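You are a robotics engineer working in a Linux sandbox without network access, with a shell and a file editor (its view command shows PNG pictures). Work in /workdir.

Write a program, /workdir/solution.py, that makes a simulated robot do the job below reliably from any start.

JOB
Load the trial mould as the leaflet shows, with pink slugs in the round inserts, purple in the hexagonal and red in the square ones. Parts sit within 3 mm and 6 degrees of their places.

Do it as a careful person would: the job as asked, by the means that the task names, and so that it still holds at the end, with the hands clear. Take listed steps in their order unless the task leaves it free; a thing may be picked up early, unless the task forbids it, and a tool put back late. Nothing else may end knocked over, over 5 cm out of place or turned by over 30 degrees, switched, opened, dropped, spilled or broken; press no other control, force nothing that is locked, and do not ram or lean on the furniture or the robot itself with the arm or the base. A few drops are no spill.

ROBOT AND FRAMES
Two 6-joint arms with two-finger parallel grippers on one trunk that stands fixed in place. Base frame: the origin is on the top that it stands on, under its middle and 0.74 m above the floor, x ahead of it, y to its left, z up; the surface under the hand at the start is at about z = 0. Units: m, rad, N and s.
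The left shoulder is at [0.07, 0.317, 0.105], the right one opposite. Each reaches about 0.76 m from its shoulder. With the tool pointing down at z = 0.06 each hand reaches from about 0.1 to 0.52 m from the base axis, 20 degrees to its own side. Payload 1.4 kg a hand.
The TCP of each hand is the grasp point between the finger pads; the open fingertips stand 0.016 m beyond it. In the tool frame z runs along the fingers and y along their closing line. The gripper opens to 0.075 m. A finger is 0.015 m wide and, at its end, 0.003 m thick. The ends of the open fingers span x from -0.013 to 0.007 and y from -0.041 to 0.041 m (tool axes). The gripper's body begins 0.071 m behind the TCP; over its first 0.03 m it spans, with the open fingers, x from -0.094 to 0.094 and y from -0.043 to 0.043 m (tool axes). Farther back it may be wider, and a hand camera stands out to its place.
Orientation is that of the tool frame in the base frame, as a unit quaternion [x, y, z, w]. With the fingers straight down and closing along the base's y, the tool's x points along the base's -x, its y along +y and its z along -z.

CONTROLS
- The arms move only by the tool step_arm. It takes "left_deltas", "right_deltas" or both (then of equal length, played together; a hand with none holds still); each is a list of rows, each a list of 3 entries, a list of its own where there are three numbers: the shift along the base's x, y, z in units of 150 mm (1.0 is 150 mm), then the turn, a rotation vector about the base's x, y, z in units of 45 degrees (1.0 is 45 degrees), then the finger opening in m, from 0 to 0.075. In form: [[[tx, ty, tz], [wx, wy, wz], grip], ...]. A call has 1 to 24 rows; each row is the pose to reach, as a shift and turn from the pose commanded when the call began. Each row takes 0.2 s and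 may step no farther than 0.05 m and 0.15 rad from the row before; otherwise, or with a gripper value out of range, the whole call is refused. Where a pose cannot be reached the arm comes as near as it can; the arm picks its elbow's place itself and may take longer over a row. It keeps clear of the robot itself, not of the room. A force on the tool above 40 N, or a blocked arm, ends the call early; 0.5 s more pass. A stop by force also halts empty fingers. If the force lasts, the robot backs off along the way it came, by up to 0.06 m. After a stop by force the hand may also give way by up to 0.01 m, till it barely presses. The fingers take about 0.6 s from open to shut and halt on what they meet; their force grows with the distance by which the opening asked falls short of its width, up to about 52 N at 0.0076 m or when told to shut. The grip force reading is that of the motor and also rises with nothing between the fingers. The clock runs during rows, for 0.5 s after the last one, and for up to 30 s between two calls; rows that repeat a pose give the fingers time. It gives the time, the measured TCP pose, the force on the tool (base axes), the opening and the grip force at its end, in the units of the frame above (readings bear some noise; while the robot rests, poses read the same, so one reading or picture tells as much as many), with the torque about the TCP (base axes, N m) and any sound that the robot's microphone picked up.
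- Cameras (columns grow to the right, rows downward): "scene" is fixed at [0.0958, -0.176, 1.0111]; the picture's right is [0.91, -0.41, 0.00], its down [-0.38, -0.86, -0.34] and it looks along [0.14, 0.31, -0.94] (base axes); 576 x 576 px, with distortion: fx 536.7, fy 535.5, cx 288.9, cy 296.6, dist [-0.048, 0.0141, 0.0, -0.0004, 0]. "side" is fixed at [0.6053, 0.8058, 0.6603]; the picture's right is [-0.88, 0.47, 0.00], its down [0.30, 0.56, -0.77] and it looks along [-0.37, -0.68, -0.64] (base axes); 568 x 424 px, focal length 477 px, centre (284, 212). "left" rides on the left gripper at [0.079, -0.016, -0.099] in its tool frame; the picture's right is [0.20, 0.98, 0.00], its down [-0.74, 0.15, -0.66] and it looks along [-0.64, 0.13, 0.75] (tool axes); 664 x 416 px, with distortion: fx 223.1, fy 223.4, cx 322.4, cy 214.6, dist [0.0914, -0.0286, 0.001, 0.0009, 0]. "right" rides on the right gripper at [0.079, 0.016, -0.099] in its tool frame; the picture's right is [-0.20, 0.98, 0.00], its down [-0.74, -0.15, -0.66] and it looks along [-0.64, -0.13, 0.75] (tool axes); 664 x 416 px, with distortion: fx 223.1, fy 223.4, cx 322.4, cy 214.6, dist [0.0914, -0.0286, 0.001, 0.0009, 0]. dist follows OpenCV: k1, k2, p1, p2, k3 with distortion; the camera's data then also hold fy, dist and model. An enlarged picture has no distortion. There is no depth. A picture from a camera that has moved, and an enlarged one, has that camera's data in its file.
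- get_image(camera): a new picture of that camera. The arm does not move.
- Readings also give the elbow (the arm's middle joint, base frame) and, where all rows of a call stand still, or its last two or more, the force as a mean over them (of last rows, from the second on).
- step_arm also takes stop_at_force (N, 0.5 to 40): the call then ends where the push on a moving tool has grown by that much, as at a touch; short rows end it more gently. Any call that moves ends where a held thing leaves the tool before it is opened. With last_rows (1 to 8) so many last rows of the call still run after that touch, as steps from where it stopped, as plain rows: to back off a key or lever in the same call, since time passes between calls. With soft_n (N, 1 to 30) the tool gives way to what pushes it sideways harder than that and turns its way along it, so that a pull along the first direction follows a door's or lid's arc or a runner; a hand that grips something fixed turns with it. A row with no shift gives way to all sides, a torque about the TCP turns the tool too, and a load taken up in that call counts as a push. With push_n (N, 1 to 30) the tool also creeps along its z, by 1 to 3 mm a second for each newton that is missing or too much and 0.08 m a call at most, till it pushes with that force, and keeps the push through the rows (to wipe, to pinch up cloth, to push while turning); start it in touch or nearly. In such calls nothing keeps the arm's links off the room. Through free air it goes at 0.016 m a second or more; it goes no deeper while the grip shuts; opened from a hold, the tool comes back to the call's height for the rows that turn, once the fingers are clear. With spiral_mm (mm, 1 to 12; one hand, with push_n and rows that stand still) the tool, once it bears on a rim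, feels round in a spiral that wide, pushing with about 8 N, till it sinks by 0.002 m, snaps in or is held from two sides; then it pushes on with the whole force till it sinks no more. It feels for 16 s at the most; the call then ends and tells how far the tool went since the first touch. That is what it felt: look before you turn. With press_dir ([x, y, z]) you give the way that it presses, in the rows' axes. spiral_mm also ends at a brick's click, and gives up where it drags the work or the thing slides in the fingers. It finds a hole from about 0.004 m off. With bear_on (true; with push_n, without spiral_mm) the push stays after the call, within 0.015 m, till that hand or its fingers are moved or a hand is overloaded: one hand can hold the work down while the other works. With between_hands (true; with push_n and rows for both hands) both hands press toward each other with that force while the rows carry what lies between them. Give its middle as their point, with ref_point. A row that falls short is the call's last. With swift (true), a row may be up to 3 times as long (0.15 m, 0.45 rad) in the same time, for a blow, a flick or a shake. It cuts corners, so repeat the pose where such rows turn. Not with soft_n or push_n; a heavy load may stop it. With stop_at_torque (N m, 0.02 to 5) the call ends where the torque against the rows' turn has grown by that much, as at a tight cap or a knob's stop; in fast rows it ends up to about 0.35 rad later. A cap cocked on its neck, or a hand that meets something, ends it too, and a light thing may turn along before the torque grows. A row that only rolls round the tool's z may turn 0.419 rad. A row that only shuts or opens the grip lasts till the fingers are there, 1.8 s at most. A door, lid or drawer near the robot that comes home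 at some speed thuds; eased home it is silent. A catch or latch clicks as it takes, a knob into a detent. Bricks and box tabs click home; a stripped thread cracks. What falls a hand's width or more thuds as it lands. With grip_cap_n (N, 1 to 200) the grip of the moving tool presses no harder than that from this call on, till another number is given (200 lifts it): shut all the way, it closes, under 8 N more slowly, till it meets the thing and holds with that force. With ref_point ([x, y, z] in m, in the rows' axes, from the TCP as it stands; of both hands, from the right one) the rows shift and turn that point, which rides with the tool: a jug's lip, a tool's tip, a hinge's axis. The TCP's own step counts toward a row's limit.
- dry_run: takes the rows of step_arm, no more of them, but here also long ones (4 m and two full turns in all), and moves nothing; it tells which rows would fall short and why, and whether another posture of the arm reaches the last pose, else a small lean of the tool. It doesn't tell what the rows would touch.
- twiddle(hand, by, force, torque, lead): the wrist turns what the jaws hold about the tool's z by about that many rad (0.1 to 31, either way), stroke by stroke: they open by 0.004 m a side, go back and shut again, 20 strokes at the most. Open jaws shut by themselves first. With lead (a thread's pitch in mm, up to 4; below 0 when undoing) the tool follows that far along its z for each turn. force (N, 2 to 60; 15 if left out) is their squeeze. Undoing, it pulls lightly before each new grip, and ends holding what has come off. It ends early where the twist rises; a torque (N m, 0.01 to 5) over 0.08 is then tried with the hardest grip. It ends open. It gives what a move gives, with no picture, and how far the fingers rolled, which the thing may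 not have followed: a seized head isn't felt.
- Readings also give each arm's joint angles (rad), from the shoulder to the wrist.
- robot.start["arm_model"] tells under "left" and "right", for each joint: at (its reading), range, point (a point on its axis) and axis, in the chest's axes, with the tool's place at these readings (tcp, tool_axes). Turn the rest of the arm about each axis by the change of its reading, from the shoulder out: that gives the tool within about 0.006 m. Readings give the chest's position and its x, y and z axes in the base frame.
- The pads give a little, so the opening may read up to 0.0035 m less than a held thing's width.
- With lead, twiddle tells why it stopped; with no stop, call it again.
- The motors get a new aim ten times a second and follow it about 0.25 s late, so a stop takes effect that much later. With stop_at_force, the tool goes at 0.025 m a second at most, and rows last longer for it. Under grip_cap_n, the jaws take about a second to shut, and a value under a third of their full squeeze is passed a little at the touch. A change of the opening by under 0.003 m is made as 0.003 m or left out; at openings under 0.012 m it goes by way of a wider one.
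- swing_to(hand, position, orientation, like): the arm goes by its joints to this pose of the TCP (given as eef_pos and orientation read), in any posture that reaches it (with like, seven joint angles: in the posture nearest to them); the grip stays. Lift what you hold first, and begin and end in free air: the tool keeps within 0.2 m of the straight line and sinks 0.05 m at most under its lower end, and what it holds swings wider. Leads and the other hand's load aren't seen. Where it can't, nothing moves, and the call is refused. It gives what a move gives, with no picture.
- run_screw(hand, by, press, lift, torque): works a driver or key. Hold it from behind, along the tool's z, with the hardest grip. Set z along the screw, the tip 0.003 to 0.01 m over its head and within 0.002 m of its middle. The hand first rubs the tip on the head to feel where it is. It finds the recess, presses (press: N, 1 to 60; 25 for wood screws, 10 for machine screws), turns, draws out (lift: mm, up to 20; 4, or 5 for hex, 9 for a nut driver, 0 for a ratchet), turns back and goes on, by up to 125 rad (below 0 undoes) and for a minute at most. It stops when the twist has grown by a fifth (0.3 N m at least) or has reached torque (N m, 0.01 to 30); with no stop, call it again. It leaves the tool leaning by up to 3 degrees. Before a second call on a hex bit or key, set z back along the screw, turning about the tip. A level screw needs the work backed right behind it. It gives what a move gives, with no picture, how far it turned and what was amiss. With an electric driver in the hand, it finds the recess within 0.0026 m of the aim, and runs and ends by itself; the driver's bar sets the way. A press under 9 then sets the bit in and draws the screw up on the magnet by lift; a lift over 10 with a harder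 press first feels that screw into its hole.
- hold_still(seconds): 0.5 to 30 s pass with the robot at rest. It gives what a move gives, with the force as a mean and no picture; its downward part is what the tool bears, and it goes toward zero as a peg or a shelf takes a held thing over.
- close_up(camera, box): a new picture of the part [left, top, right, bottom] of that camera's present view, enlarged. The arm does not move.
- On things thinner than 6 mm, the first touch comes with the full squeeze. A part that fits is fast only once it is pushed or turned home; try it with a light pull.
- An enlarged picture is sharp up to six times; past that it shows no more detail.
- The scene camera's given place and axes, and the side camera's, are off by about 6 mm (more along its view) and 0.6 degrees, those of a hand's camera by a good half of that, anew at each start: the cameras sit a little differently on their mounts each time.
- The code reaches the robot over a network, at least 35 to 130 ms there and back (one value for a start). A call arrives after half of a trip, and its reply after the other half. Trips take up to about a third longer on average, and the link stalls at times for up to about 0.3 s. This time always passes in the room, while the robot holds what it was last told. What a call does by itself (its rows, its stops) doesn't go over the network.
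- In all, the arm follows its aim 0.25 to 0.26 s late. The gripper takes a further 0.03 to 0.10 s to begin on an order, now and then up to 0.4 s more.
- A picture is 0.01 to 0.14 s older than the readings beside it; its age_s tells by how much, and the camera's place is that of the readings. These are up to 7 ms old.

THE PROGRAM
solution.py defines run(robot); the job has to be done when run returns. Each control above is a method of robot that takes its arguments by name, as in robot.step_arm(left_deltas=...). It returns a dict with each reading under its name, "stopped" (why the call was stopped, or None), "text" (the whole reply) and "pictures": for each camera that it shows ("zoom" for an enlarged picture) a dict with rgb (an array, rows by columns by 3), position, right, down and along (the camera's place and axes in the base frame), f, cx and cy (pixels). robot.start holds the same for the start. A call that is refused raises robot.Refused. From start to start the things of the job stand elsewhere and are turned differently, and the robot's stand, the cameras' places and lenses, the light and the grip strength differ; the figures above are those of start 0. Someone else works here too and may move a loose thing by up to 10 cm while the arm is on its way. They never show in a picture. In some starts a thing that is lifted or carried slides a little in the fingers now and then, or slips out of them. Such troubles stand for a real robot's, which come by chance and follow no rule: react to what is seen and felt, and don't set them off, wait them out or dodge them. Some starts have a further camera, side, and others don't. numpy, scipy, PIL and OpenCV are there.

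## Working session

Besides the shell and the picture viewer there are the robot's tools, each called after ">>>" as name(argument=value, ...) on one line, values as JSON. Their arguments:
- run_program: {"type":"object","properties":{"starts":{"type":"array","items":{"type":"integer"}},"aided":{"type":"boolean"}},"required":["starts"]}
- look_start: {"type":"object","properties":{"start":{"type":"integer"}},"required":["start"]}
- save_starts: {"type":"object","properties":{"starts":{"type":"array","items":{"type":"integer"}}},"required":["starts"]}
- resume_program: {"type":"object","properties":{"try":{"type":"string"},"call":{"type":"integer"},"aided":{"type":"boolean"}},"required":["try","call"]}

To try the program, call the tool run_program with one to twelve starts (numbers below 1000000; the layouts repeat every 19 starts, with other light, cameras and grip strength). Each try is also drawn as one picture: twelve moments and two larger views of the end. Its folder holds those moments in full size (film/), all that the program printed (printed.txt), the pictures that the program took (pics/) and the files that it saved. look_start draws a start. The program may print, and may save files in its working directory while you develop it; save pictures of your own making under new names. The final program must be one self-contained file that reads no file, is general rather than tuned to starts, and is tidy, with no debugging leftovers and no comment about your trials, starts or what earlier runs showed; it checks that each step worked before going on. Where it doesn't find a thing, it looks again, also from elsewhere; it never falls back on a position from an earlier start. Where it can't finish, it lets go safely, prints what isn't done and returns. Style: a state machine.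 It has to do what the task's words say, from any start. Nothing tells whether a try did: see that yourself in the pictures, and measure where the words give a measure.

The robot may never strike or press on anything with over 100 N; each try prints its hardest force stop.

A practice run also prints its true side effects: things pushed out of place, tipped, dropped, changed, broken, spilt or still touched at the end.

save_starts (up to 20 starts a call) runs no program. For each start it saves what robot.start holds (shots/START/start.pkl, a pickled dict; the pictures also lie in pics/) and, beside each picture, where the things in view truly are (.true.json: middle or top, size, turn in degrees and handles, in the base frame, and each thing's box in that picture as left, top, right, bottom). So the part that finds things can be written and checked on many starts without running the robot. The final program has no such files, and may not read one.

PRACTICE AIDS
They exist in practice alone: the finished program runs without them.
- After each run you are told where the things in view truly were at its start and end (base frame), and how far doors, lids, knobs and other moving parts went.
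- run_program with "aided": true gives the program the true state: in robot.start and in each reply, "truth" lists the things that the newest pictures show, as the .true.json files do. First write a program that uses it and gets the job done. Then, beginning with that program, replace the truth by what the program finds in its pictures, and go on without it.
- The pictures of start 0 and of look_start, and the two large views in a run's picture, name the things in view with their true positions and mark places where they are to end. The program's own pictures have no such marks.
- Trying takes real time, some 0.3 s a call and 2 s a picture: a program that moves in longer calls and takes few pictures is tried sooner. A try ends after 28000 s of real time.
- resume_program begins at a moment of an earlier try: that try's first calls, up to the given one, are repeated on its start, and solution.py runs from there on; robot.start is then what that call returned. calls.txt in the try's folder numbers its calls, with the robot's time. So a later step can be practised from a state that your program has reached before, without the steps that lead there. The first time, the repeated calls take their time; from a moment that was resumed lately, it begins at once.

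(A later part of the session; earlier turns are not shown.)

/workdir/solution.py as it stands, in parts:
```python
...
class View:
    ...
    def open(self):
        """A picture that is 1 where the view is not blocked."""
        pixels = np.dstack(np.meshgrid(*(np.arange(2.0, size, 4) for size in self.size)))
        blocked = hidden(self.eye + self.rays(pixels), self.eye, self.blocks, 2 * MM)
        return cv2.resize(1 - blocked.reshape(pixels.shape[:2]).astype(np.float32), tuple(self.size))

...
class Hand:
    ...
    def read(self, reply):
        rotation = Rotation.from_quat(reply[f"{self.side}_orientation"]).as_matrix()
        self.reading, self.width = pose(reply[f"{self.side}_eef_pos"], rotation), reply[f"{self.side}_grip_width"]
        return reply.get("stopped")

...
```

```bash
cd /workdir && cat dev/src/h_bench.py dev/src/i_plan.py
```

```text
# ---------------------------------------------------------------------------- what is on the bench

ANY_LEAN = range(0, 181, 30)
CELL = 4 * MM
GRID = np.dstack([*np.meshgrid(np.arange(-0.2, 0.85, CELL), np.arange(-0.95, 0.95, CELL), indexing="ij"), np.zeros((263, 475))])


@dataclass(eq=False)
class Thing:
    """A thing that has been found; a seated one is placed relative to its host."""
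    kind: Kind
    local: np.ndarray
    host: "Thing" = None
    seat: int = None
    merit: float = 0.0      # of the fit that found it
    sure: bool = True       # whether that fit leaves no doubt

    @property
    def where(self):
        return self.host.where @ self.local if self.host else self.local

    @property
    def middle(self):
        return apply(self.where, self.kind.shape.middle)

    @property
    def fallen(self):
        return lean_of(self.where) > 10 * DEG

    @property
    def level(self):
        """The height of a large thing's face."""
        return (self.local[2, 3] if self.host else 0.0) + self.kind.patch[2] * MM

    def is_at(self, where):
        """Whether a pose agrees with its own, as closely as a seated part should."""
        error, axis = apply(where, self.kind.shape.middle) - self.middle, where[:3, 2] @ self.where[:3, 2]
        return length(error[:2]) < 4 * MM and abs(error[2]) < 2.6 * MM and (abs(axis) if self.kind.reversible else axis) > np.cos(5 * DEG)

    def move(self, where):
        if self.host:
            self.host.move(where @ inverse(self.local))
        else:
            self.local = where

    def distance(self, points):
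        """How far points lie beside it, as seen from above."""
        sides = hull(apply(self.where, self.kind.shape.points)[:, :2])
        return (points[..., :2] @ sides[:, :2].T + sides[:, 2]).max(-1)

    def covers(self, points, margin=0.0):
        return self.distance(points) < margin


def patch_kernel(kind, yaw):
    """A filter that answers to a patch of the kind's size with nothing of that colour around it."""
    half, rim = np.array(kind.patch[:2]) * MM, 16 * MM
    span = np.arange(-int((length(half) + rim) / CELL) - 1, int((length(half) + rim) / CELL) + 2) * CELL
    local = np.dstack(np.meshgrid(span, span, indexing="ij")) @ about(2, yaw)[:2, :2]
    beyond = (np.abs(local) - half).max(-1) if kind.large else length(local) - half[0]
    inner, ring = beyond < 0, (beyond > CELL) & (beyond < CELL + rim)
    return (inner / inner.sum() - ring / ring.sum()).astype(np.float32)


def leads(view, kind, count, level=None, contrast=False):
    """Level poses at which a view shows something of a kind's size and colour.

    With contrast, only what is lighter or darker than its surroundings counts."""
    points = GRID + (level or kind.patch[2] * MM) * UP
    share, seen = view.from_above(kind.colour, points)
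    if contrast:
        value = view.sample(view.rgb.max(2), view.project(points))
        share = share * (cv2.absdiff(value, cv2.medianBlur(value, 19)) > 12)
    share = np.where(seen, share, 0.4).astype(np.float32)
    yaws = np.arange(0, 180, 6) * DEG if kind.large else [0.0]
    answers = np.array([cv2.filter2D(share, -1, patch_kernel(kind, yaw)) for yaw in yaws])
    best, result = answers.max(0) * (seen | kind.large), []
    while len(result) < count and best.max() > 0.3:
        i, j = np.unravel_index(best.argmax(), best.shape)
        result.append(flat_pose(*points[i, j], yaws[answers[:, i, j].argmax()]))
        best[length(points - points[i, j]) < (kind.patch[0] + 16) * MM] = 0
    return result


def attitudes(kind, leans):
    """Rotations that lean a small part's axis by each of some angles, in all directions and with all spins."""
    return np.array([about(2, heading * DEG) @ about(1, lean * DEG) @ about(2, spin * DEG)
                     for lean in leans if lean <= 90 or not kind.reversible
                     for heading in np.arange(0, 360, 20 / max(np.sin(lean * DEG), 0.05))
                     for spin in np.arange(0, 360 / kind.shape.symmetry, 30 if lean % 180 else 15)])


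def track(views, kind, shape, where, sigma, blocks, sure=0.72):
    """A thing's fit near its last pose or, if that is not sure, after it has slid or tipped."""
    fit = locate(views, shape, [where], sigma, blocks)
    if fit.quality > sure:
        return fit
    if kind.large:
        rotations = np.array([where[:3, :3] @ turn((x * DEG, y * DEG, 0)) for x in range(-21, 22, 7) for y in (-5, 0, 5)])
    else:
        rotations = attitudes(kind, ANY_LEAN)
    guesses = pose(apply(where, kind.shape.middle), rotations) @ pose(-kind.shape.middle)
    other = locate(views, shape, guesses, spread(6, 6, *((2.5, 3) if kind.large else (9, 9))), blocks)
    other.where = max(other.where @ kind.twins, key=lambda twin: np.trace(twin[:3, :3].T @ where[:3, :3]))
    return other if other.merit > 1.1 * fit.merit else fit


def signed_distance(area):
    """Distance of each cell from an area, negative inside it; specks do not count."""
    area = cv2.morphologyEx(area.astype(np.uint8), cv2.MORPH_OPEN, np.ones((6, 6), np.uint8))
    return (cv2.distanceTransform(1 - area, cv2.DIST_L2, 5) - cv2.distanceTransform(area, cv2.DIST_L2, 5)) * CELL


class Bench:
    """The things found so far, and a map of the rest: bare top, the sloping leaflet and anything else."""

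    def __init__(self, foot):
        self.foot, self.things = foot, []
        self.bare, self.paper = length(GRID - foot) < 0.125, np.zeros(GRID.shape[:2], bool)
        self.distances = np.ones((*GRID.shape[:2], 2), np.float32)

    def all(self, *kinds):
        return [thing for thing in self.things if thing.kind in kinds]

    def one(self, kind):
        return next(iter(self.all(kind)), None)

    def missing(self, kind):
        return max(max(len(kind.seats), 1) - len(self.all(kind)), 0)

    def wanted(self, kind):
        """Whether any of a kind is missing or in doubt."""
        return self.missing(kind) or not all(thing.sure for thing in self.all(kind))

    def free_seats(self, kind):
        taken = [thing.seat for thing in self.all(kind)]
        return [seat for seat in range(len(kind.seats)) if seat not in taken]

    def level(self):
        """Take the mould to lie flat on the bench top again."""
        self.one(MOULD).move(levelled(self.one(MOULD).where, 0))

    def seat_pose(self, kind, seat):
        return self.one(kind.host).where @ kind.seats[seat]

    def vacancies(self, *kinds):
        """The parts that are yet to be seated, as if they were."""
        return [Thing(kind, kind.seats[seat], host, seat)
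                for kind in kinds for host in self.all(kind.host) for seat in self.free_seats(kind)]

    def settled(self, kind, where):
        """A part at a pose: seated if it is home in a free seat, else loose."""
        return next((part for part in self.vacancies(kind) if part.is_at(where)), Thing(kind, where))

    def exposed(self):
        """The seated parts that the lid does not cover."""
        return [thing for thing in self.things if thing.host and (self.free_seats(LID) or thing.kind in (LID, DIAL))]

    def shape_of(self, thing):
        """A thing's shape with all that is seated on it."""
        return thing.kind.shape.joined([(self.shape_of(part), part.local) for part in self.things if part.host is thing])

    def blocks(self, but=None):
        """What hides the view, apart from one thing and what is seated on it."""
        return [block for thing in self.things if but is None or but not in (thing, thing.host)
                if thing.sure or thing.kind.large for block in placed(thing.kind.shape.blocks, thing.where)]

    def top(self):
        """The height above which the way is free."""
        return max([0.07] + [apply(thing.where, thing.kind.shape.points)[:, 2].max() for thing in self.things]) + 18 * MM

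    def support(self, point):
        """The height at which a part would rest at a point, and the kind of thing that would carry it."""
        under = [(thing.level, thing.kind) for thing in self.things if thing.kind.large and thing.covers(point)]
        return max(under, key=lambda pair: pair[0], default=(0.0, None))

    def explains(self, view, point, colour=None):
        """Whether the line of sight through a point meets a known small thing, of any colour or of one."""
        sight = unit(point - view.eye)
        return any(length(np.cross(thing.middle - view.eye, sight)) < thing.kind.shape.radius + 8 * MM
                   for thing in self.things if thing.sure and not thing.kind.large and colour in (None, thing.kind.colour))

    def echoes(self, view, kind, where):
        """The share of a thing's outline in a view that the known large things already account for."""
        outline, share = Outline(view, kind.shape, where, self.blocks(self.one(kind) if kind.large else None)), 0.0
        for thing in self.all(*KINDS[:KINDS.index(kind)]):
            if thing.kind.large and thing.covers(where[:3, 3], 50 * MM):
                fit = locate([view], self.shape_of(thing), [thing.where], spread(3, 1.5, 0.5, 1), self.blocks(thing))
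                share += outline.overlap(Outline(view, self.shape_of(thing), fit.where, self.blocks(thing)))
        return share

    def carries(self, point):
        """Whether the bench top or a known thing lies under a point, as far as the map tells."""
        return self.room_from_others(point * (1, 1, 0)) > -25 * MM

    def add(self, thing):
        """Enter a thing in place of those that have its room or its role, unless they are more surely recognised."""
        def clashes(other):
            if thing.kind.large and other.kind.large:
                return abs(other.middle[2] - thing.middle[2]) < 15 * MM and other.covers(thing.middle)
            return thing.kind.large == other.kind.large and length(other.middle - thing.middle) < 10 * MM

        def rank(other):
            return other.host is not None, -KINDS.index(other.kind) if other.kind.large else other.sure, other.merit

        rivals = [other for other in self.things if clashes(other)]
        if not self.missing(thing.kind) and thing.kind not in (other.kind for other in rivals):
            rivals.append(min(self.all(thing.kind), key=rank))
        if all(rank(thing) > rank(other) for other in rivals):
            self.forget(*rivals)
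            self.things.append(thing)
            self.bare |= thing.covers(GRID, 12 * MM)

    def forget(self, *things):
        self.things = [thing for thing in self.things if thing not in things and thing.host not in things]

    def doubt(self):
        """Let any new sighting count for more than what is known of the loose things."""
        for thing in self.things:
            if not thing.host and thing.kind is not MOULD:
                thing.merit, thing.sure = 0.0, False

    def chart(self, view):
        """Add what a view shows of the bench top to the map."""
        green, seen = view.from_above("green", GRID)
        white, _ = view.from_above("steel", GRID)
        self.bare |= seen & (green > 0.5) & (length(GRID - view.eye) < 0.7)
        self.paper |= cv2.blur(white * seen, (7, 7)) > 0.4
        self.distances = np.dstack([signed_distance(~self.bare), signed_distance(~self.bare & ~self.paper)])

    def room_from_things(self, points):
        """Distance of points from the bench top and from the known things."""
        room = points[..., 2].copy()
        for thing in self.things:
            near = length(points - thing.middle) < thing.kind.shape.radius + 50 * MM
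            nearby = points[near]
            for planes in placed(thing.kind.shape.blocks, thing.where):
                room[near] = np.minimum(room[near], (nearby @ planes[:, :3].T + planes[:, 3]).max(-1))
        return room

    def room_from_others(self, points):
        """Distance of points from all else, which is taken to be tall; paper is taken to lean back."""
        cells = np.clip(((points[..., :2] - GRID[0, 0, :2]) / CELL).round().astype(int), 0, np.array(GRID.shape[:2]) - 1)
        anything, upright = np.moveaxis(self.distances[cells[..., 0], cells[..., 1]], -1, 0)
        return np.minimum(anything + 0.5 * points[..., 2], upright)

    def room_around(self, points):
        """Distance of points from everything, as seen from above."""
        return np.min([self.room_from_others(points * (1, 1, 0)), *(thing.distance(points) for thing in self.things)], 0)

    def free_spots(self, count):
        """Places on the bench top, in easy reach, with the most room around them."""
        points = GRID[::3, ::3].reshape(-1, 3)
        points = points[(length(points - self.foot) > 0.17) & (length(points - self.foot) < 0.33) & (points[:, 0] > 0.12)]
        worth, spots = np.minimum(self.room_around(points), 0.12) - 0.1 * np.abs(length(points - self.foot) - 0.23), []
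        while len(spots) < count and (not spots or worth.max() > 35 * MM):
            spots.append(points[worth.argmax()])
            worth[length(points - spots[-1]) < 60 * MM] = 0
        return np.array(spots)

    def guesses(self, view, kind, lead, leans):
        """Poses in which a small part may rest, at one of some leans, on the line of sight through a point."""
        pixel, shape, result = view.project(lead), kind.shape, []
        for level in sorted({0.0, *(thing.level for thing in self.things if thing.kind.large)}):
            for rotation in attitudes(kind, leans):
                sunk = kind.sunk * MM * (rotation[2, 2] > 0.99)
                height = level - sunk - ((shape.points - shape.middle) @ rotation[2]).min()
                point = view.on_plane(pixel, kind.patch[2] * MM if len(leans) == 1 else height + sunk / 2)[0]
                face, under = self.support(point)
                if abs(face - level) < MM and (under is RACK or not sunk):
                    result.append(pose((*point[:2], height), rotation) @ pose(-shape.middle))
        return result


# ---------------------------------------------------------------------------- planning

TILTS = np.arange(-180, 180, 5) * DEG


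def grips(kind, fallen, skew):
    """Tool poses in a part's frame with the pads on either side of its axis, or skewed towards its ends."""
    holds = kind.other_holds[:1] if skew else (kind.hold, *kind.other_holds) if fallen else (kind.hold,)
    spins = (90, 120) if fallen and kind.shape.symmetry == 6 else (90,)     # a lying hexagon offers its corners
    tools = [pose((0, 0, hold * MM), about(1, angle * DEG)) @ aim((0, 0, 0), spin * DEG, TILTS)
             for hold in holds for spin in spins for angle in {skew, -skew}]
    return np.vstack(tools) @ pose(-(TIP if fallen else PAD))


def open_for(kind, extra, skew=0):
    """The opening that leaves some mm more than a part needs."""
    span = kind.width * MM * np.cos(skew * DEG) + kind.shape.height * np.sin(skew * DEG)
    return min(span + extra * MM, Hand.WIDE)


def alike(tools, tool):
    """Which tool poses hardly differ from one."""
    return (length(tools[..., :3, 3] - tool[:3, 3]) < 20 * MM) & (length(tools[..., :3, :3] - tool[:3, :3]).max(-1) < 0.08)


def letting_go(kind, tools, seat):
    """Tool poses with a part in a seat, raised so far that the fingertips stay off the seat's rim."""
    lowest = apply(tools, FINGERTIPS)[..., 2].min(-1) - seat[2, 3]
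    return raised(tools, 0 if kind.large else np.clip((kind.entry + 3) * MM - lowest, 0, (kind.entry - 7) * MM))


class Planner:
    """Chooses grips, places and routes that suit the arm's joints and keep the hand off everything."""

    def __init__(self, hand, bench):
        self.hand, self.bench = hand, bench

    def body(self, opening, load):
        """Points of the hand and of its load in the tool frame, and the room that each should have."""
        points = hand_points(opening, self.hand.calibration.mount()[:3, 3])
        if load is not None:
            points = np.vstack([points, load])
        return points, np.minimum(3.5 * MM + 0.15 * length(points[:, ::2] - (0, 16 * MM)), 18 * MM)

    def lifted(self, tools, load=None):
        """Tool poses raised until the hand and its load pass over everything on the bench."""
        lowest = apply(tools, self.body(Hand.WIDE, load)[0])[..., 2].min(-1)
        return raised(tools, np.maximum(self.bench.top() - lowest, 0))

    def room_from_arm(self, points, angles):
        """Distance of points from the arm's own pedestal and upper arm."""
        (shoulder, elbow, *_), _ = self.hand.linkage.joints(angles)
        foot, rooms = np.broadcast_to(self.hand.linkage.foot, shoulder.shape), []
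        for start, end, radius in ((foot, foot + 0.09 * UP, 0.067), (shoulder, elbow, 0.024)):
            offset, axis = points - start[:, None], (end - start)[:, None]
            share = np.clip((offset * axis).sum(-1) / (axis * axis).sum(-1), 0, 1)
            rooms.append(length(offset - share[..., None] * axis) - radius)
        return np.minimum(*rooms)

    def cost(self, tools, opening, load=None):
        """How near tool poses bring the joints to their ends and the hand to anything; infinite where too near."""
        angles = self.hand.calibration.angles_for(tools)
        play = np.minimum(angles - Linkage.LOW, Linkage.HIGH - angles)
        cost = 0.6 * (np.clip(1 - play / 0.3, 0, 1) ** 2).sum(-1) + angles[..., 4:] ** 2 @ (0.3, 0.05)
        valid = (play.min(-1) > -1e-4) & (tools[..., 2, 2] < -0.3)
        if valid.any():
            body, wanted = self.body(opening, load)
            points = apply(tools[valid], body)
            known = (self.bench.room_from_things(points) / wanted).min(-1)
            vague = (self.bench.room_from_others(points) / wanted).min(-1)
            own = self.room_from_arm(points, angles[valid]).min(-1) / (18 * MM)
            tight = np.maximum(1 - np.stack([known, vague, own], -1), 0) ** 2 @ (3, 1, 2)
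            cost[valid] += np.where((known > 0.15) & (own > -0.5), tight, np.inf)
        return np.where(valid, cost, np.inf)

    def route(self, goal, opening, load=None):
        """Tool poses from above the present one to above another, straight in the joints or by way of open ground."""
        linkage, ends = self.hand.linkage, self.lifted(np.array([self.hand.tool, goal]), load)
        hubs = [self.hand.station(0.22, self.hand.azimuth(end[:3, 3]), 0.15) for end in ends]
        options = []
        for via in ([], hubs[:1], hubs[1:], hubs):
            angles = linkage.solve(np.array([ends[0], *via, ends[1]]))
            legs = [np.linspace(first, last, int(np.abs(last - first).max() / 0.08) + 2)[1:]
                    for first, last in zip(angles, angles[1:])]
            path = self.lifted(linkage.forward(np.vstack([angles[:1], *legs])), load)
            cost = np.minimum(self.cost(path, opening, load), 50)
            options.append((cost[1:].max() + 0.3 * len(via), path))
        return list(min(options, key=lambda option: option[0])[1])

    def feasible(self, tool, opening, load=None):
        return self.hand.can_follow([*self.route(tool, opening, load), tool], opening)

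    def visit_cost(self, tools, opening, parts):
        """The cost of tool poses at some poses of a part, and of lifting that part from there."""
        cost = self.cost(tools, opening)
        valid = np.isfinite(cost)
        climb = np.broadcast_to(np.maximum(self.bench.top() - parts[..., 2, 3], 0), cost.shape)
        cost[valid] += 0.5 * np.minimum(self.cost(raised(tools[valid], climb[valid]), opening), 6)
        return cost

    def seatings(self, kind, options):
        """For each grip, the tool poses at which a part is let go in a free seat, and their costs."""
        seats = np.array([self.bench.seat_pose(kind, seat) for seat in self.bench.free_seats(kind)])
        targets = (seats[:, None] @ kind.twins).reshape(-1, 4, 4)
        goals = letting_go(kind, targets @ options[:, None], seats[0])
        return goals, self.visit_cost(goals, open_for(kind, 8), targets)

    def restings(self, kind, options):
        """For each grip, tool poses at which a part is set down on the bench, and their costs; upright is best."""
        tools = np.vstack([aim(spot, self.hand.azimuth(spot) + swivel * DEG, np.arange(-40, 51, 5) * DEG)
                           for spot in self.bench.free_spots(4) for swivel in (-90, -45, 0, 45, 90)])
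        parts = tools @ inverse(options)[:, None]
        climb = 2 * MM - apply(parts, kind.shape.probes)[..., 2].min(-1)
        goals, parts, lean = raised(tools, climb), raised(parts, climb), np.arccos(np.clip(parts[..., 2, 2], -1, 1))
        ends = [(np.pi / 2, 4)] if kind.sunk else [(0, 0), (np.pi / 2, 4), (np.pi, 0 if kind.reversible else 8)]
        cost = np.min([price + 8 * (lean - rest) ** 2 for rest, price in ends], 0)
        hopeful = cost < cost.min() + 6
        room = self.bench.room_around(apply(parts[hopeful], kind.shape.probes)).min(-1)
        cost[hopeful] += self.visit_cost(goals[hopeful], open_for(kind, 14), parts[hopeful]) + 10 * np.maximum(1 - room / 0.02, 0) ** 2
        return goals, np.where(hopeful, cost, np.inf)

    def grip(self, thing, placings, skew):
        """The best twin of a thing and grip on it that also serve for one of some placings, or None."""
        kind, options, opening = thing.kind, grips(thing.kind, thing.fallen, skew), open_for(thing.kind, 14, skew)
        tools = thing.where @ kind.twins @ options[:, None]
        cost = self.visit_cost(tools, opening, thing.where)
        usable = np.isfinite(cost).any(1)
        if not usable.any():
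            return None
        options, tools = options[usable], tools[usable]
        tilts = np.arctan2(options[:, 1, 2], -options[:, 2, 2])
        cost = cost[usable] + 0.5 * np.minimum((tilts[:, None] - 10 * DEG) ** 2, 1)
        goals, prices = placings(kind, options)
        for _ in range(16):
            total = cost + prices.min(1, keepdims=True)
            option, twin = np.unravel_index(total.argmin(), total.shape)
            if np.isinf(total[option, twin]):
                break
            tool, goal = tools[option, twin], goals[option, prices[option].argmin()]
            if not self.feasible(tool, opening):
                cost[alike(tools, tool)] = np.inf
            elif not self.feasible(goal, opening):
                prices[alike(goals, goal)] = np.inf
            else:
                return kind.twins[twin], options[option]
        return None

    def place(self, kind, hold, placings):
        """The best of some placings for a held part, as a tool pose, or None."""
        (goals,), (cost,) = placings(kind, inverse(hold)[None])
        opening, load = open_for(kind, 9), apply(hold, kind.shape.probes)
        best = [goals[k] for k in cost.argsort()[:12] if np.isfinite(cost[k])]
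        return next((goal for goal in best if self.feasible(goal, opening, load)), None)
```

```bash
cd /workdir && cat dev/src/g_hand.py dev/src/d_parts.py; cat dev/build.py dev/shim.py dev/inject.py dev/mkinj.py dev/sm.sh dev/nt.sh
```

```text
# ---------------------------------------------------------------------------- the hand

def aim(position, heading, tilt=0.0):
    """Tool poses that face along a heading, with the fingers tilted forward from straight down."""
    return pose(position, about(2, heading) @ about(1, -tilt) @ DOWN)


class Hand:
    """One arm with its gripper and camera.  Poses are in the calibrated frame."""

    WIDE = 0.075

    def __init__(self, robot, side):
        self.robot, self.side = robot, side
        self.read(robot.start)
        self.linkage = Linkage(robot.start["arm_model"][side], robot.start["chest position"])
        self.lens = robot.start["pictures"][side]
        self.calibration = Calibration(self.linkage, inverse(self.reading) @ camera_pose(self.lens))
        self.opening = self.WIDE
        self.read(robot.hold_still(seconds=0.5))

    def read(self, reply):
        rotation = Rotation.from_quat(reply[f"{self.side}_orientation"]).as_matrix()
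        self.reading, self.width = pose(reply[f"{self.side}_eef_pos"], rotation), reply[f"{self.side}_grip_width"]
        return reply.get("stopped")

    @property
    def tool(self):
        return self.calibration.true_tool(self.reading)

    def azimuth(self, point):
        offset = point[..., :2] - self.linkage.foot[:2]
        return np.arctan2(offset[..., 1], offset[..., 0])

    def station(self, radius, azimuth, z, swivel=0.0, tilt=0.0):
        """The tool pose in reach that comes nearest to one given about the arm's foot."""
        wish = flat_pose(*self.linkage.foot, azimuth) @ aim((radius, 0, z), swivel, tilt)
        return self.calibration.true_tool(self.calibration.reading_for(wish))

    def reaches(self, tool):
        angles = self.calibration.angles_for(tool)
        return np.abs(np.clip(angles, Linkage.LOW, Linkage.HIGH) - angles).max() < 0.3 * DEG

    def rows(self, path, opening):
        goals = self.calibration.reading_for(np.array(path))
        shifts, turns = goals[:, :3, 3] - self.reading[:3, 3], rotvec(goals @ inverse(self.reading))
        for row in range(1, len(turns)):
            if length(turns[row] - turns[row - 1]) > np.pi:
                turns[row] -= 2 * np.pi * unit(turns[row])
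        return {f"{self.side}_deltas": [[list(shift / 0.15), list(turned / (45 * DEG)), opening]
                                        for shift, turned in zip(shifts, turns)]}

    def follow(self, path, pace=35 * MM, **options):
        """Move through some poses at a pace per row; returns why the arm stopped early, or None."""
        start, steps = self.tool, []
        for goal in path:
            step = step_between(start, goal, np.zeros(3))
            count = int(max(length(step[:3]) / pace, length(step[3:]) / (3.6 * pace))) + 1
            steps += list(nudged(start, np.outer(np.arange(1, count + 1) / count, step), np.zeros(3)))
            start = goal
        for first in range(0, len(steps), 24):
            batch = steps[first:first + 24]
            if stopped := self.read(self.robot.step_arm(**self.rows(batch, self.opening), **options)):
                return stopped
            if length(self.calibration.reading_for(batch[-1])[:3, 3] - self.reading[:3, 3]) > 30 * MM:
                return "the pose is out of reach"
        return None

    def can_follow(self, path, opening):
        """Whether the robot finds all of a path in reach and clear of itself."""
        chosen = np.unique(np.linspace(0, len(path) - 1, 20).round().astype(int))
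        return "every row is in reach" in self.robot.dry_run(**self.rows(np.array(path)[chosen], opening))["text"]

    def set_fingers(self, opening, **options):
        self.opening = opening
        self.read(self.robot.step_arm(**{f"{self.side}_deltas": [[[0, 0, 0], [0, 0, 0], opening]] * 2}, **options))

    def view(self, picture):
        self.reading = camera_pose(picture) @ inverse(self.calibration.nominal_mount)
        return View(picture, self.tool @ self.calibration.mount(), placed(hand_blocks(self.width), self.tool))

    def look(self):
        return self.view(self.robot.get_image(camera=self.side)["pictures"][self.side])

    def zoom(self, point, radius):
        """An enlarged view of what lies within a radius of a point."""
        whole = View(self.lens, self.tool @ self.calibration.mount())
        half = np.clip(radius * whole.scale_at(point), whole.size[1] / 12, whole.size[1] / 2) * whole.size / whole.size[1]
        corner = np.clip(whole.project(point) - half, 0, whole.size - 2 * half)
        reply = self.robot.close_up(camera=self.side, box=[int(v) for v in (*corner, *(corner + 2 * half))])
        return self.view(reply["pictures"]["zoom"])


# ---------------------------------------------------------------------------- the kit and the gripper

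# Ranges of hue (degrees), saturation and value.  Glare bleaches brass and copper.
GLARE = (20, 70), (0.09, 0.6), (0.93, 1)
COLOURS = {"green": [((100, 180), (0.15, 0.7), (0.15, 1))],
           "steel": [((0, 360), (0, 0.2), (0.3, 1))],
           "white": [((0, 360), (0, 0.18), (0.6, 1))],
           "black": [((0, 360), (0, 1), (0, 0.27))],
           "wood": [((22, 42), (0.3, 0.68), (0.3, 1))],
           "brass": [((37, 95), (0.55, 1), (0.15, 1)), GLARE],
           "copper": [((9, 44), (0.53, 1), (0.15, 1)), GLARE],
           "pink": [((-38, 8), (0.18, 0.55), (0.35, 1))],
           "purple": [((255, 315), (0.25, 1), (0.12, 1))],
           "red": [((-14, 9), (0.56, 1), (0.2, 1))]}


@dataclass(eq=False)
class Kind:
    """A kind of thing.  Lengths are in mm."""
    name: str
    shape: Shape
    colour: str
    patch: tuple            # half length, half width and height of what shows the colour
    host: "Kind" = None     # what it is put on
    seats: list = ()        # its places on the host
    entry: float = 0        # how far it slides into or on to its seat
    width: float = 0        # its width between the fingers, along its x axis
    hold: float = 0         # height at which the pads take it
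    squeeze: float = 25     # grip force in N
    give: float = 0         # the share by which that force narrows it
    sunk: float = 0         # how deep it stands in the rack; such a part cannot stand by itself
    leans: tuple = ()       # leans in degrees at which it can lie after a fall
    other_holds: tuple = ()  # further heights at which it can be taken then
    reversible: bool = False  # whether its two ends are alike

    @property
    def large(self):
        return self.shape.radius > 50 * MM

    @cached_property
    def pinched(self):
        """Its shape between the fingers."""
        if not self.give:
            return self.shape
        return Shape([Loft(loft.rings * (1 - self.give, 1, 1)) for loft in self.shape.lofts], self.shape.symmetry, 1.5 * MM)

    @cached_property
    def twins(self):
        """The moves that leave it looking the same."""
        count = min(self.shape.symmetry, 24)
        turns = pose(rotation=about(2, np.arange(count) * 2 * np.pi / count))
        if self.reversible:
            return np.vstack([turns, turns @ pose(2 * self.shape.middle, about(0, np.pi))])
        return turns


def places(points, z):
    return [flat_pose(x * MM, y * MM, z * MM) for x, y in points]


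CORNERS = [(x, y) for x in (-86, 86) for y in (-50, 50)]
POCKETS = [("round", ROUND, 16, "brass", "pink", [(-50, -28), (-50, 28)]),
           ("hexagonal", 6, 15, "steel", "purple", [(0, -28), (0, 28)]),
           ("square", 4, 14, "copper", "red", [(50, -28), (50, 28)])]

MOULD = Kind("mould", Shape([bar(4, 64, 0, 28, longer=36)] + [hole(ROUND, 5.4, 1, 28, at) for at in CORNERS]
                            + [hole(sides, half + 0.5, 1, 28, at) for _, sides, half, _, _, points in POCKETS for at in points],
                            spacing=3 * MM), "steel", (100, 64, 28))
RACK = Kind("rack", Shape([bar(4, 30, 0, 28, longer=95)], 2, 3 * MM), "wood", (125, 30, 28))
TRAY = Kind("tray", Shape([bar(4, 64, 0, 4, longer=33)], 2, 3 * MM), "white", (97, 64, 4))
INSERTS = [Kind(f"{name} insert", Shape([bar(sides, half, 0, 28, (1.2, 0.6)), hole(ROUND, 10.2, 1.5, 28)], sides, 1.5 * MM),
                colour, (15, 15, 26 if colour == "steel" else 16), MOULD, places(points, 14),
                entry=14, width=2 * half, hold=22, leans=(90, 180), other_holds=(14, 7))
           for name, sides, half, colour, _, points in POCKETS]
SLUGS = [Kind(f"{colour} slug", Shape([bar(ROUND, 9, 0, 22, (1.2, 1.2))], ROUND, 1.5 * MM), colour, (9, 9, 15), MOULD,
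              places(points, 30), entry=12, width=18, hold=18, squeeze=14, give=0.035,
              leans=(90,), other_holds=(13,), reversible=True)
         for _, _, _, _, colour, points in POCKETS]
HALF_PIN = [(0, 0), (3.55, 0), (4.95, 3.2), (4.95, 16), (8.35, 16), (8.95, 16.6)]
PIN = Kind("guide pin", Shape([lathe(ROUND, HALF_PIN + [(half, 57 - z) for half, z in HALF_PIN[::-1]])], ROUND, 1.5 * MM),
           "black", (9, 9, 42), MOULD, places(CORNERS, 12), entry=16, width=17.9, hold=30, sunk=16,
           leans=(90,), other_holds=(36,), reversible=True)
LID = Kind("lid", Shape([bar(4, 64, 0, 8, longer=36), bar(4, 11, 8, 34, longer=21), hole(ROUND, 3.5, 1, 34)]
                        + [hole(ROUND, 5.4, 0.5, 8, at) for at in CORNERS], 2, 3 * MM),
           "steel", (100, 64, 8), MOULD, places([(0, 0)], 53), entry=16, width=64, hold=20, squeeze=50)
DIAL_PROFILE = [(0, 0), (2, 0), (3, 2.2), (3, 20), (17.95, 20), (18.95, 21), (18.95, 33), (17.95, 34), (0, 34)]
DIAL = Kind("thermometer", Shape([lathe(ROUND, DIAL_PROFILE), hole(ROUND, 17.1, 0.01, 34.5)], ROUND),
            "steel", (18, 18, 42), LID, places([(0, 0)], 14), entry=20, width=37.8, hold=29.5, sunk=20,
            leans=(50, 90, 180), other_holds=(27,))

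STEPS = [INSERTS, SLUGS, [PIN], [LID], [DIAL]]
KINDS = [MOULD, LID, RACK, TRAY, DIAL, PIN, *SLUGS, *INSERTS]

# Sections of a finger in the tool frame: z, front, back, outer and inner face (mm).
FINGER = [(-55, 5.3, -92, 26.4, 1.1), (-24.3, 5.6, -41.2, 13.3, 1.7), (-10.9, 5.7, -29.5, 7.7, 0.9),
          (2.6, 5.7, -17.2, 5.3, 0), (16, 6, -5, 2.8, 0)]
PALM = hull(np.array([(x, y, z) for x in (12, -95) for y in (-70, 70) for z in (-54, -130)]) * MM)
PAD, TIP = np.array([0, 0, 10 * MM]), np.array([0, 0, 12.5 * MM])
FINGERTIPS = np.array([(x, y, 16) for x in (-5, 6) for y in (-12, 12)]) * MM


def finger(side, opening):
    rings = [[(x, side * (y + opening / MM / 2), z)
              for x, y in ((front, inner), (front, outer), (back, outer / 2), (back, inner))][::side]
             for z, front, back, outer, inner in FINGER]
    return Loft(np.array([*rings, np.tile(np.mean(rings[-1], 0), (4, 1))]) * MM, creased=False)


def hand_blocks(opening):
    """The fingers and the palm, in the tool frame."""
    return finger(1, opening).blocks() + finger(-1, opening).blocks() + [PALM]


def hand_points(opening, camera):
    """Points all over the fingers, palm, wrist and camera, in the tool frame."""
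    points = [(x, y, z) for x in np.linspace(-94, 12, 5) for y in np.linspace(-43, 43, 5) for z in (-71, -105)]
    points += [(-44 + 35 * np.cos(a), 35 * np.sin(a), z) for a in np.arange(6) * np.pi / 3 for z in (-150, -200)]
    points += [camera / MM + (x, y, z) for x in (-45, -18, 18) for y in (-20, 20) for z in (-18, 14)]
    for side in (-1, 1):
        for z in (16, 11, 6, 0, -6, -13, -20, -30, -42, -55):
            front, back, outer, inner = (np.interp(z, *np.array(FINGER)[:, [0, k]].T) for k in range(1, 5))
            points += [(x, side * (y + opening / MM / 2), z)
                       for x, y in ((front, inner), (front, outer), (back, outer / 2), (back, inner))]
        points += [(x, side * (y + opening / MM / 2), z)
                   for x, z in ((-48, -24), (-60, -31), (-76, -35), (-92, -39)) for y in (0, 10)]
    return np.array(points) * MM


"""build.py [shim...] -> solution.py ; build.py core -> dev/core.py only"""
import sys,glob,re
src=''.join(open(f).read() for f in sorted(glob.glob('/workdir/dev/src/*.py'))).rstrip()+'\n'
open('/workdir/dev/core.py','w').write(src+'\n\ndef note(*a):\n    pass\n')
if sys.argv[1:]!=['core']:
    if not sys.argv[1:]: src=re.sub(r'(?m)^ *note\(.*\n','',src)
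    for f in sys.argv[1:]: src+='\n\n'+open(f).read()
    open('/workdir/solution.py','w').write(src)
import pickle, time, traceback, builtins
_T0=time.time(); _R=[None]; _L=[]; _P=[]
def print(*a):
    s='%3d ! '%(len(_R[0].log) if _R[0] else 0)+' '.join(map(str,a)); _L.append(s); _P.append(s)
def note(tag,*a):
    n=len(_R[0].log) if _R[0] else 0
    if len(a)==4 and isinstance(a[1],Fit):
        name,f,prior,share=a
        d='' if prior is None else ' d(%.1f %.1f %.1f|%.1f %.1f)'%(*(f.where[:3,3]-prior[:3,3])/MM,np.degrees(np.arccos(np.clip(f.where[:3,2]@prior[:3,2],-1,1))),rotvec(f.where@inverse(prior))[2]/DEG)
        _L.append('%3d  %s %s q%.2f s%.2f c%.2f at(%.0f %.0f %.1f|%.1f)%s'%(n,tag,name,f.quality,f.seen,share,*f.where[:3,3]/MM,lean_of(f.where)/DEG,d))
    else: _L.append('%3d  %s '%(n,tag)+' '.join(str(np.round(x,4)) if not isinstance(x,str) else x for x in a))
def _strip(r):
    r=dict(r)
    if 'pictures' in r: r['pictures']={c:{k:v for k,v in p.items() if k!='rgb'} for c,p in r['pictures'].items()}
    return r
class _Rec:
    def __init__(s,robot): s.robot=robot; s.start=robot.start; s.Refused=robot.Refused; s.log=[]
    def __getattr__(s,name):
        def f(**kw):
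            if len(s.log)>2200 or time.time()-_T0>5400: raise RuntimeError('practice cap')
            try: r=getattr(s.robot,name)(**kw)
            except s.Refused as e: s.log.append((name,kw,str(e))); raise
            s.log.append((name,kw,_strip(r))); return r
        return f
def _wrap(name):
    f=getattr(Loader,name)
    def g(self):
        _L.append('%3d %s %s t=%.0f'%(len(_R[0].log),name.upper(),self.part.kind.name if self.part and name not in('choose','survey','review') else '',time.time()-_T0)); return f(self)
    setattr(Loader,name,g)
for _s in State:
    if _s is not State.DONE: _wrap(_s.name.lower())
def run(robot):
    _R[0]=rec=_Rec(robot)
    try: Loader(rec).run()
    except Exception: print(traceback.format_exc())
    finally:
        pickle.dump((_strip(robot.start),rec.log),open('log.pkl','wb')); open('notes.txt','w').write('\n'.join(_L)+'\n')
        builtins.print('%d calls, %.0f s, %d remarks'%(len(rec.log),time.time()-_T0,len(_P))); builtins.print('\n'.join(_P[:4]+_P[4:][-3:])[-700:])
# dev only: deliberate drops, to exercise the recoveries
_PLAIN=%PLAIN%
_I={}
def _key(start): return int(start['pictures']['scene']['cx']*1000+start['pictures']['scene']['f']*7000)
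def _setup(self):
    if 'plan' in _I: return
    k=_key(self.robot.start); rng=_I['rng']=np.random.default_rng(k); _I['count']={}; _I['plan']=plan={}
    if k in _PLAIN: return
    for step,n in enumerate(%COUNTS%):
        for i in rng.choice([6,6,4,1,1][step],n,replace=False): plan[step,int(i)]=str(rng.choice(['lift','mid','above','above','hover']))
    note('inject plan',str(plan))
def _due(self,modes):
    _setup(self); step=[self.part.kind in s for s in STEPS].index(True)
    key=step,sum(t.host is not None for t in self.bench.all(*STEPS[step]))
    if _I['plan'].get(key) in modes: return _I['plan'].pop(key)
def _drop(self,mode,aside):
    if aside: self.move([shifted(self.hand.tool,np.r_[_I['rng'].uniform(-1,1,2)*aside*MM,0])])
    note('inject',mode,(self.hand.tool@self.hold)[:3,3]/MM)
    self.hand.set_fingers(min(self.hand.width+10*MM,0.075)); self.hand.set_fingers(0.0) if not self.part.kind.large and mode!='hover' else None
    self.hand.opening=0; self.hand.width=0.0 if self.holding() else self.hand.width
    raise Setback('INJECTED '+mode+' '+self.part.kind.name)
_carry,_align,_insert=Loader.carry,Loader.align,Loader.insert
def carry(self):
    m=_due(self,('lift','mid'))
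    if m=='mid':
        g=self.planner.place(self.part.kind,self.hold,self.planner.seatings)
        if g is not None:
            p=self.planner.route(g,self.hand.width,self.load); self.move(p[1:max(2,int(len(p)*_I['rng'].uniform(.3,.8)))])
    if m: _drop(self,m,0)
    return _carry(self)
def align(self):
    if m:=_due(self,('above',)): _drop(self,m,15)
    return _align(self)
def insert(self):
    if m:=_due(self,('hover',)): _drop(self,m,5)
    return _insert(self)
Loader.carry,Loader.align,Loader.insert=carry,align,insert
"""mkinj.py COUNTS [plain runs...] -> solution.py with injected drops"""
import sys,os; sys.path.insert(0,'/workdir/dev')
from lg import load
keys=[]
for r in sys.argv[2:]:
    S=load(r)[1]; keys.append(int(S['pictures']['scene']['cx']*1000+S['pictures']['scene']['f']*7000))
s=open('/workdir/dev/inject.py').read().replace('%PLAIN%',str(keys)).replace('%COUNTS%',sys.argv[1])
open('/tmp/inj.py','w').write(s); os.system('cd /workdir; python dev/build.py dev/shim.py /tmp/inj.py'); print(keys)
#!/bin/bash
# sm.sh BATCH : one line of events per run
for d in /workdir/runs/$1*; do echo "=== $(basename $d)"; grep -E '^ *[0-9]+ (!|SURVEY|SEARCH|SET_DOWN|GIVE|FINISH)| plan rest| inject plan' $d/notes.txt | cut -c1-170 | awk '{printf "%s | ", $0} END{print ""}' | sed 's/  */ /g' | cut -c1-${2:-2200}; done
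#!/bin/bash
# nt.sh RUN a b : notes without the weak matches
awk -v a=$2 -v b=$3 '$1>=a && $1<=b' /workdir/runs/$1*/notes.txt | grep -v "recognise.* q0.[0-${4:-5}]" | grep -v inspect | cut -c1-150
```

```bash
cd /workdir && python dev/build.py dev/shim.py && python -c "import ast;ast.parse(open('solution.py').read())" && tail -5 solution.py && cp -r dev/src dev/src_022
```

```text
    try: Loader(rec).run()
    except Exception: print(traceback.format_exc())
    finally:
        pickle.dump((_strip(robot.start),rec.log),open('log.pkl','wb')); open('notes.txt','w').write('\n'.join(_L)+'\n')
        builtins.print('%d calls, %.0f s, %d remarks'%(len(rec.log),time.time()-_T0,len(_P))); builtins.print('\n'.join(_P[:4]+_P[4:][-3:])[-700:])
```

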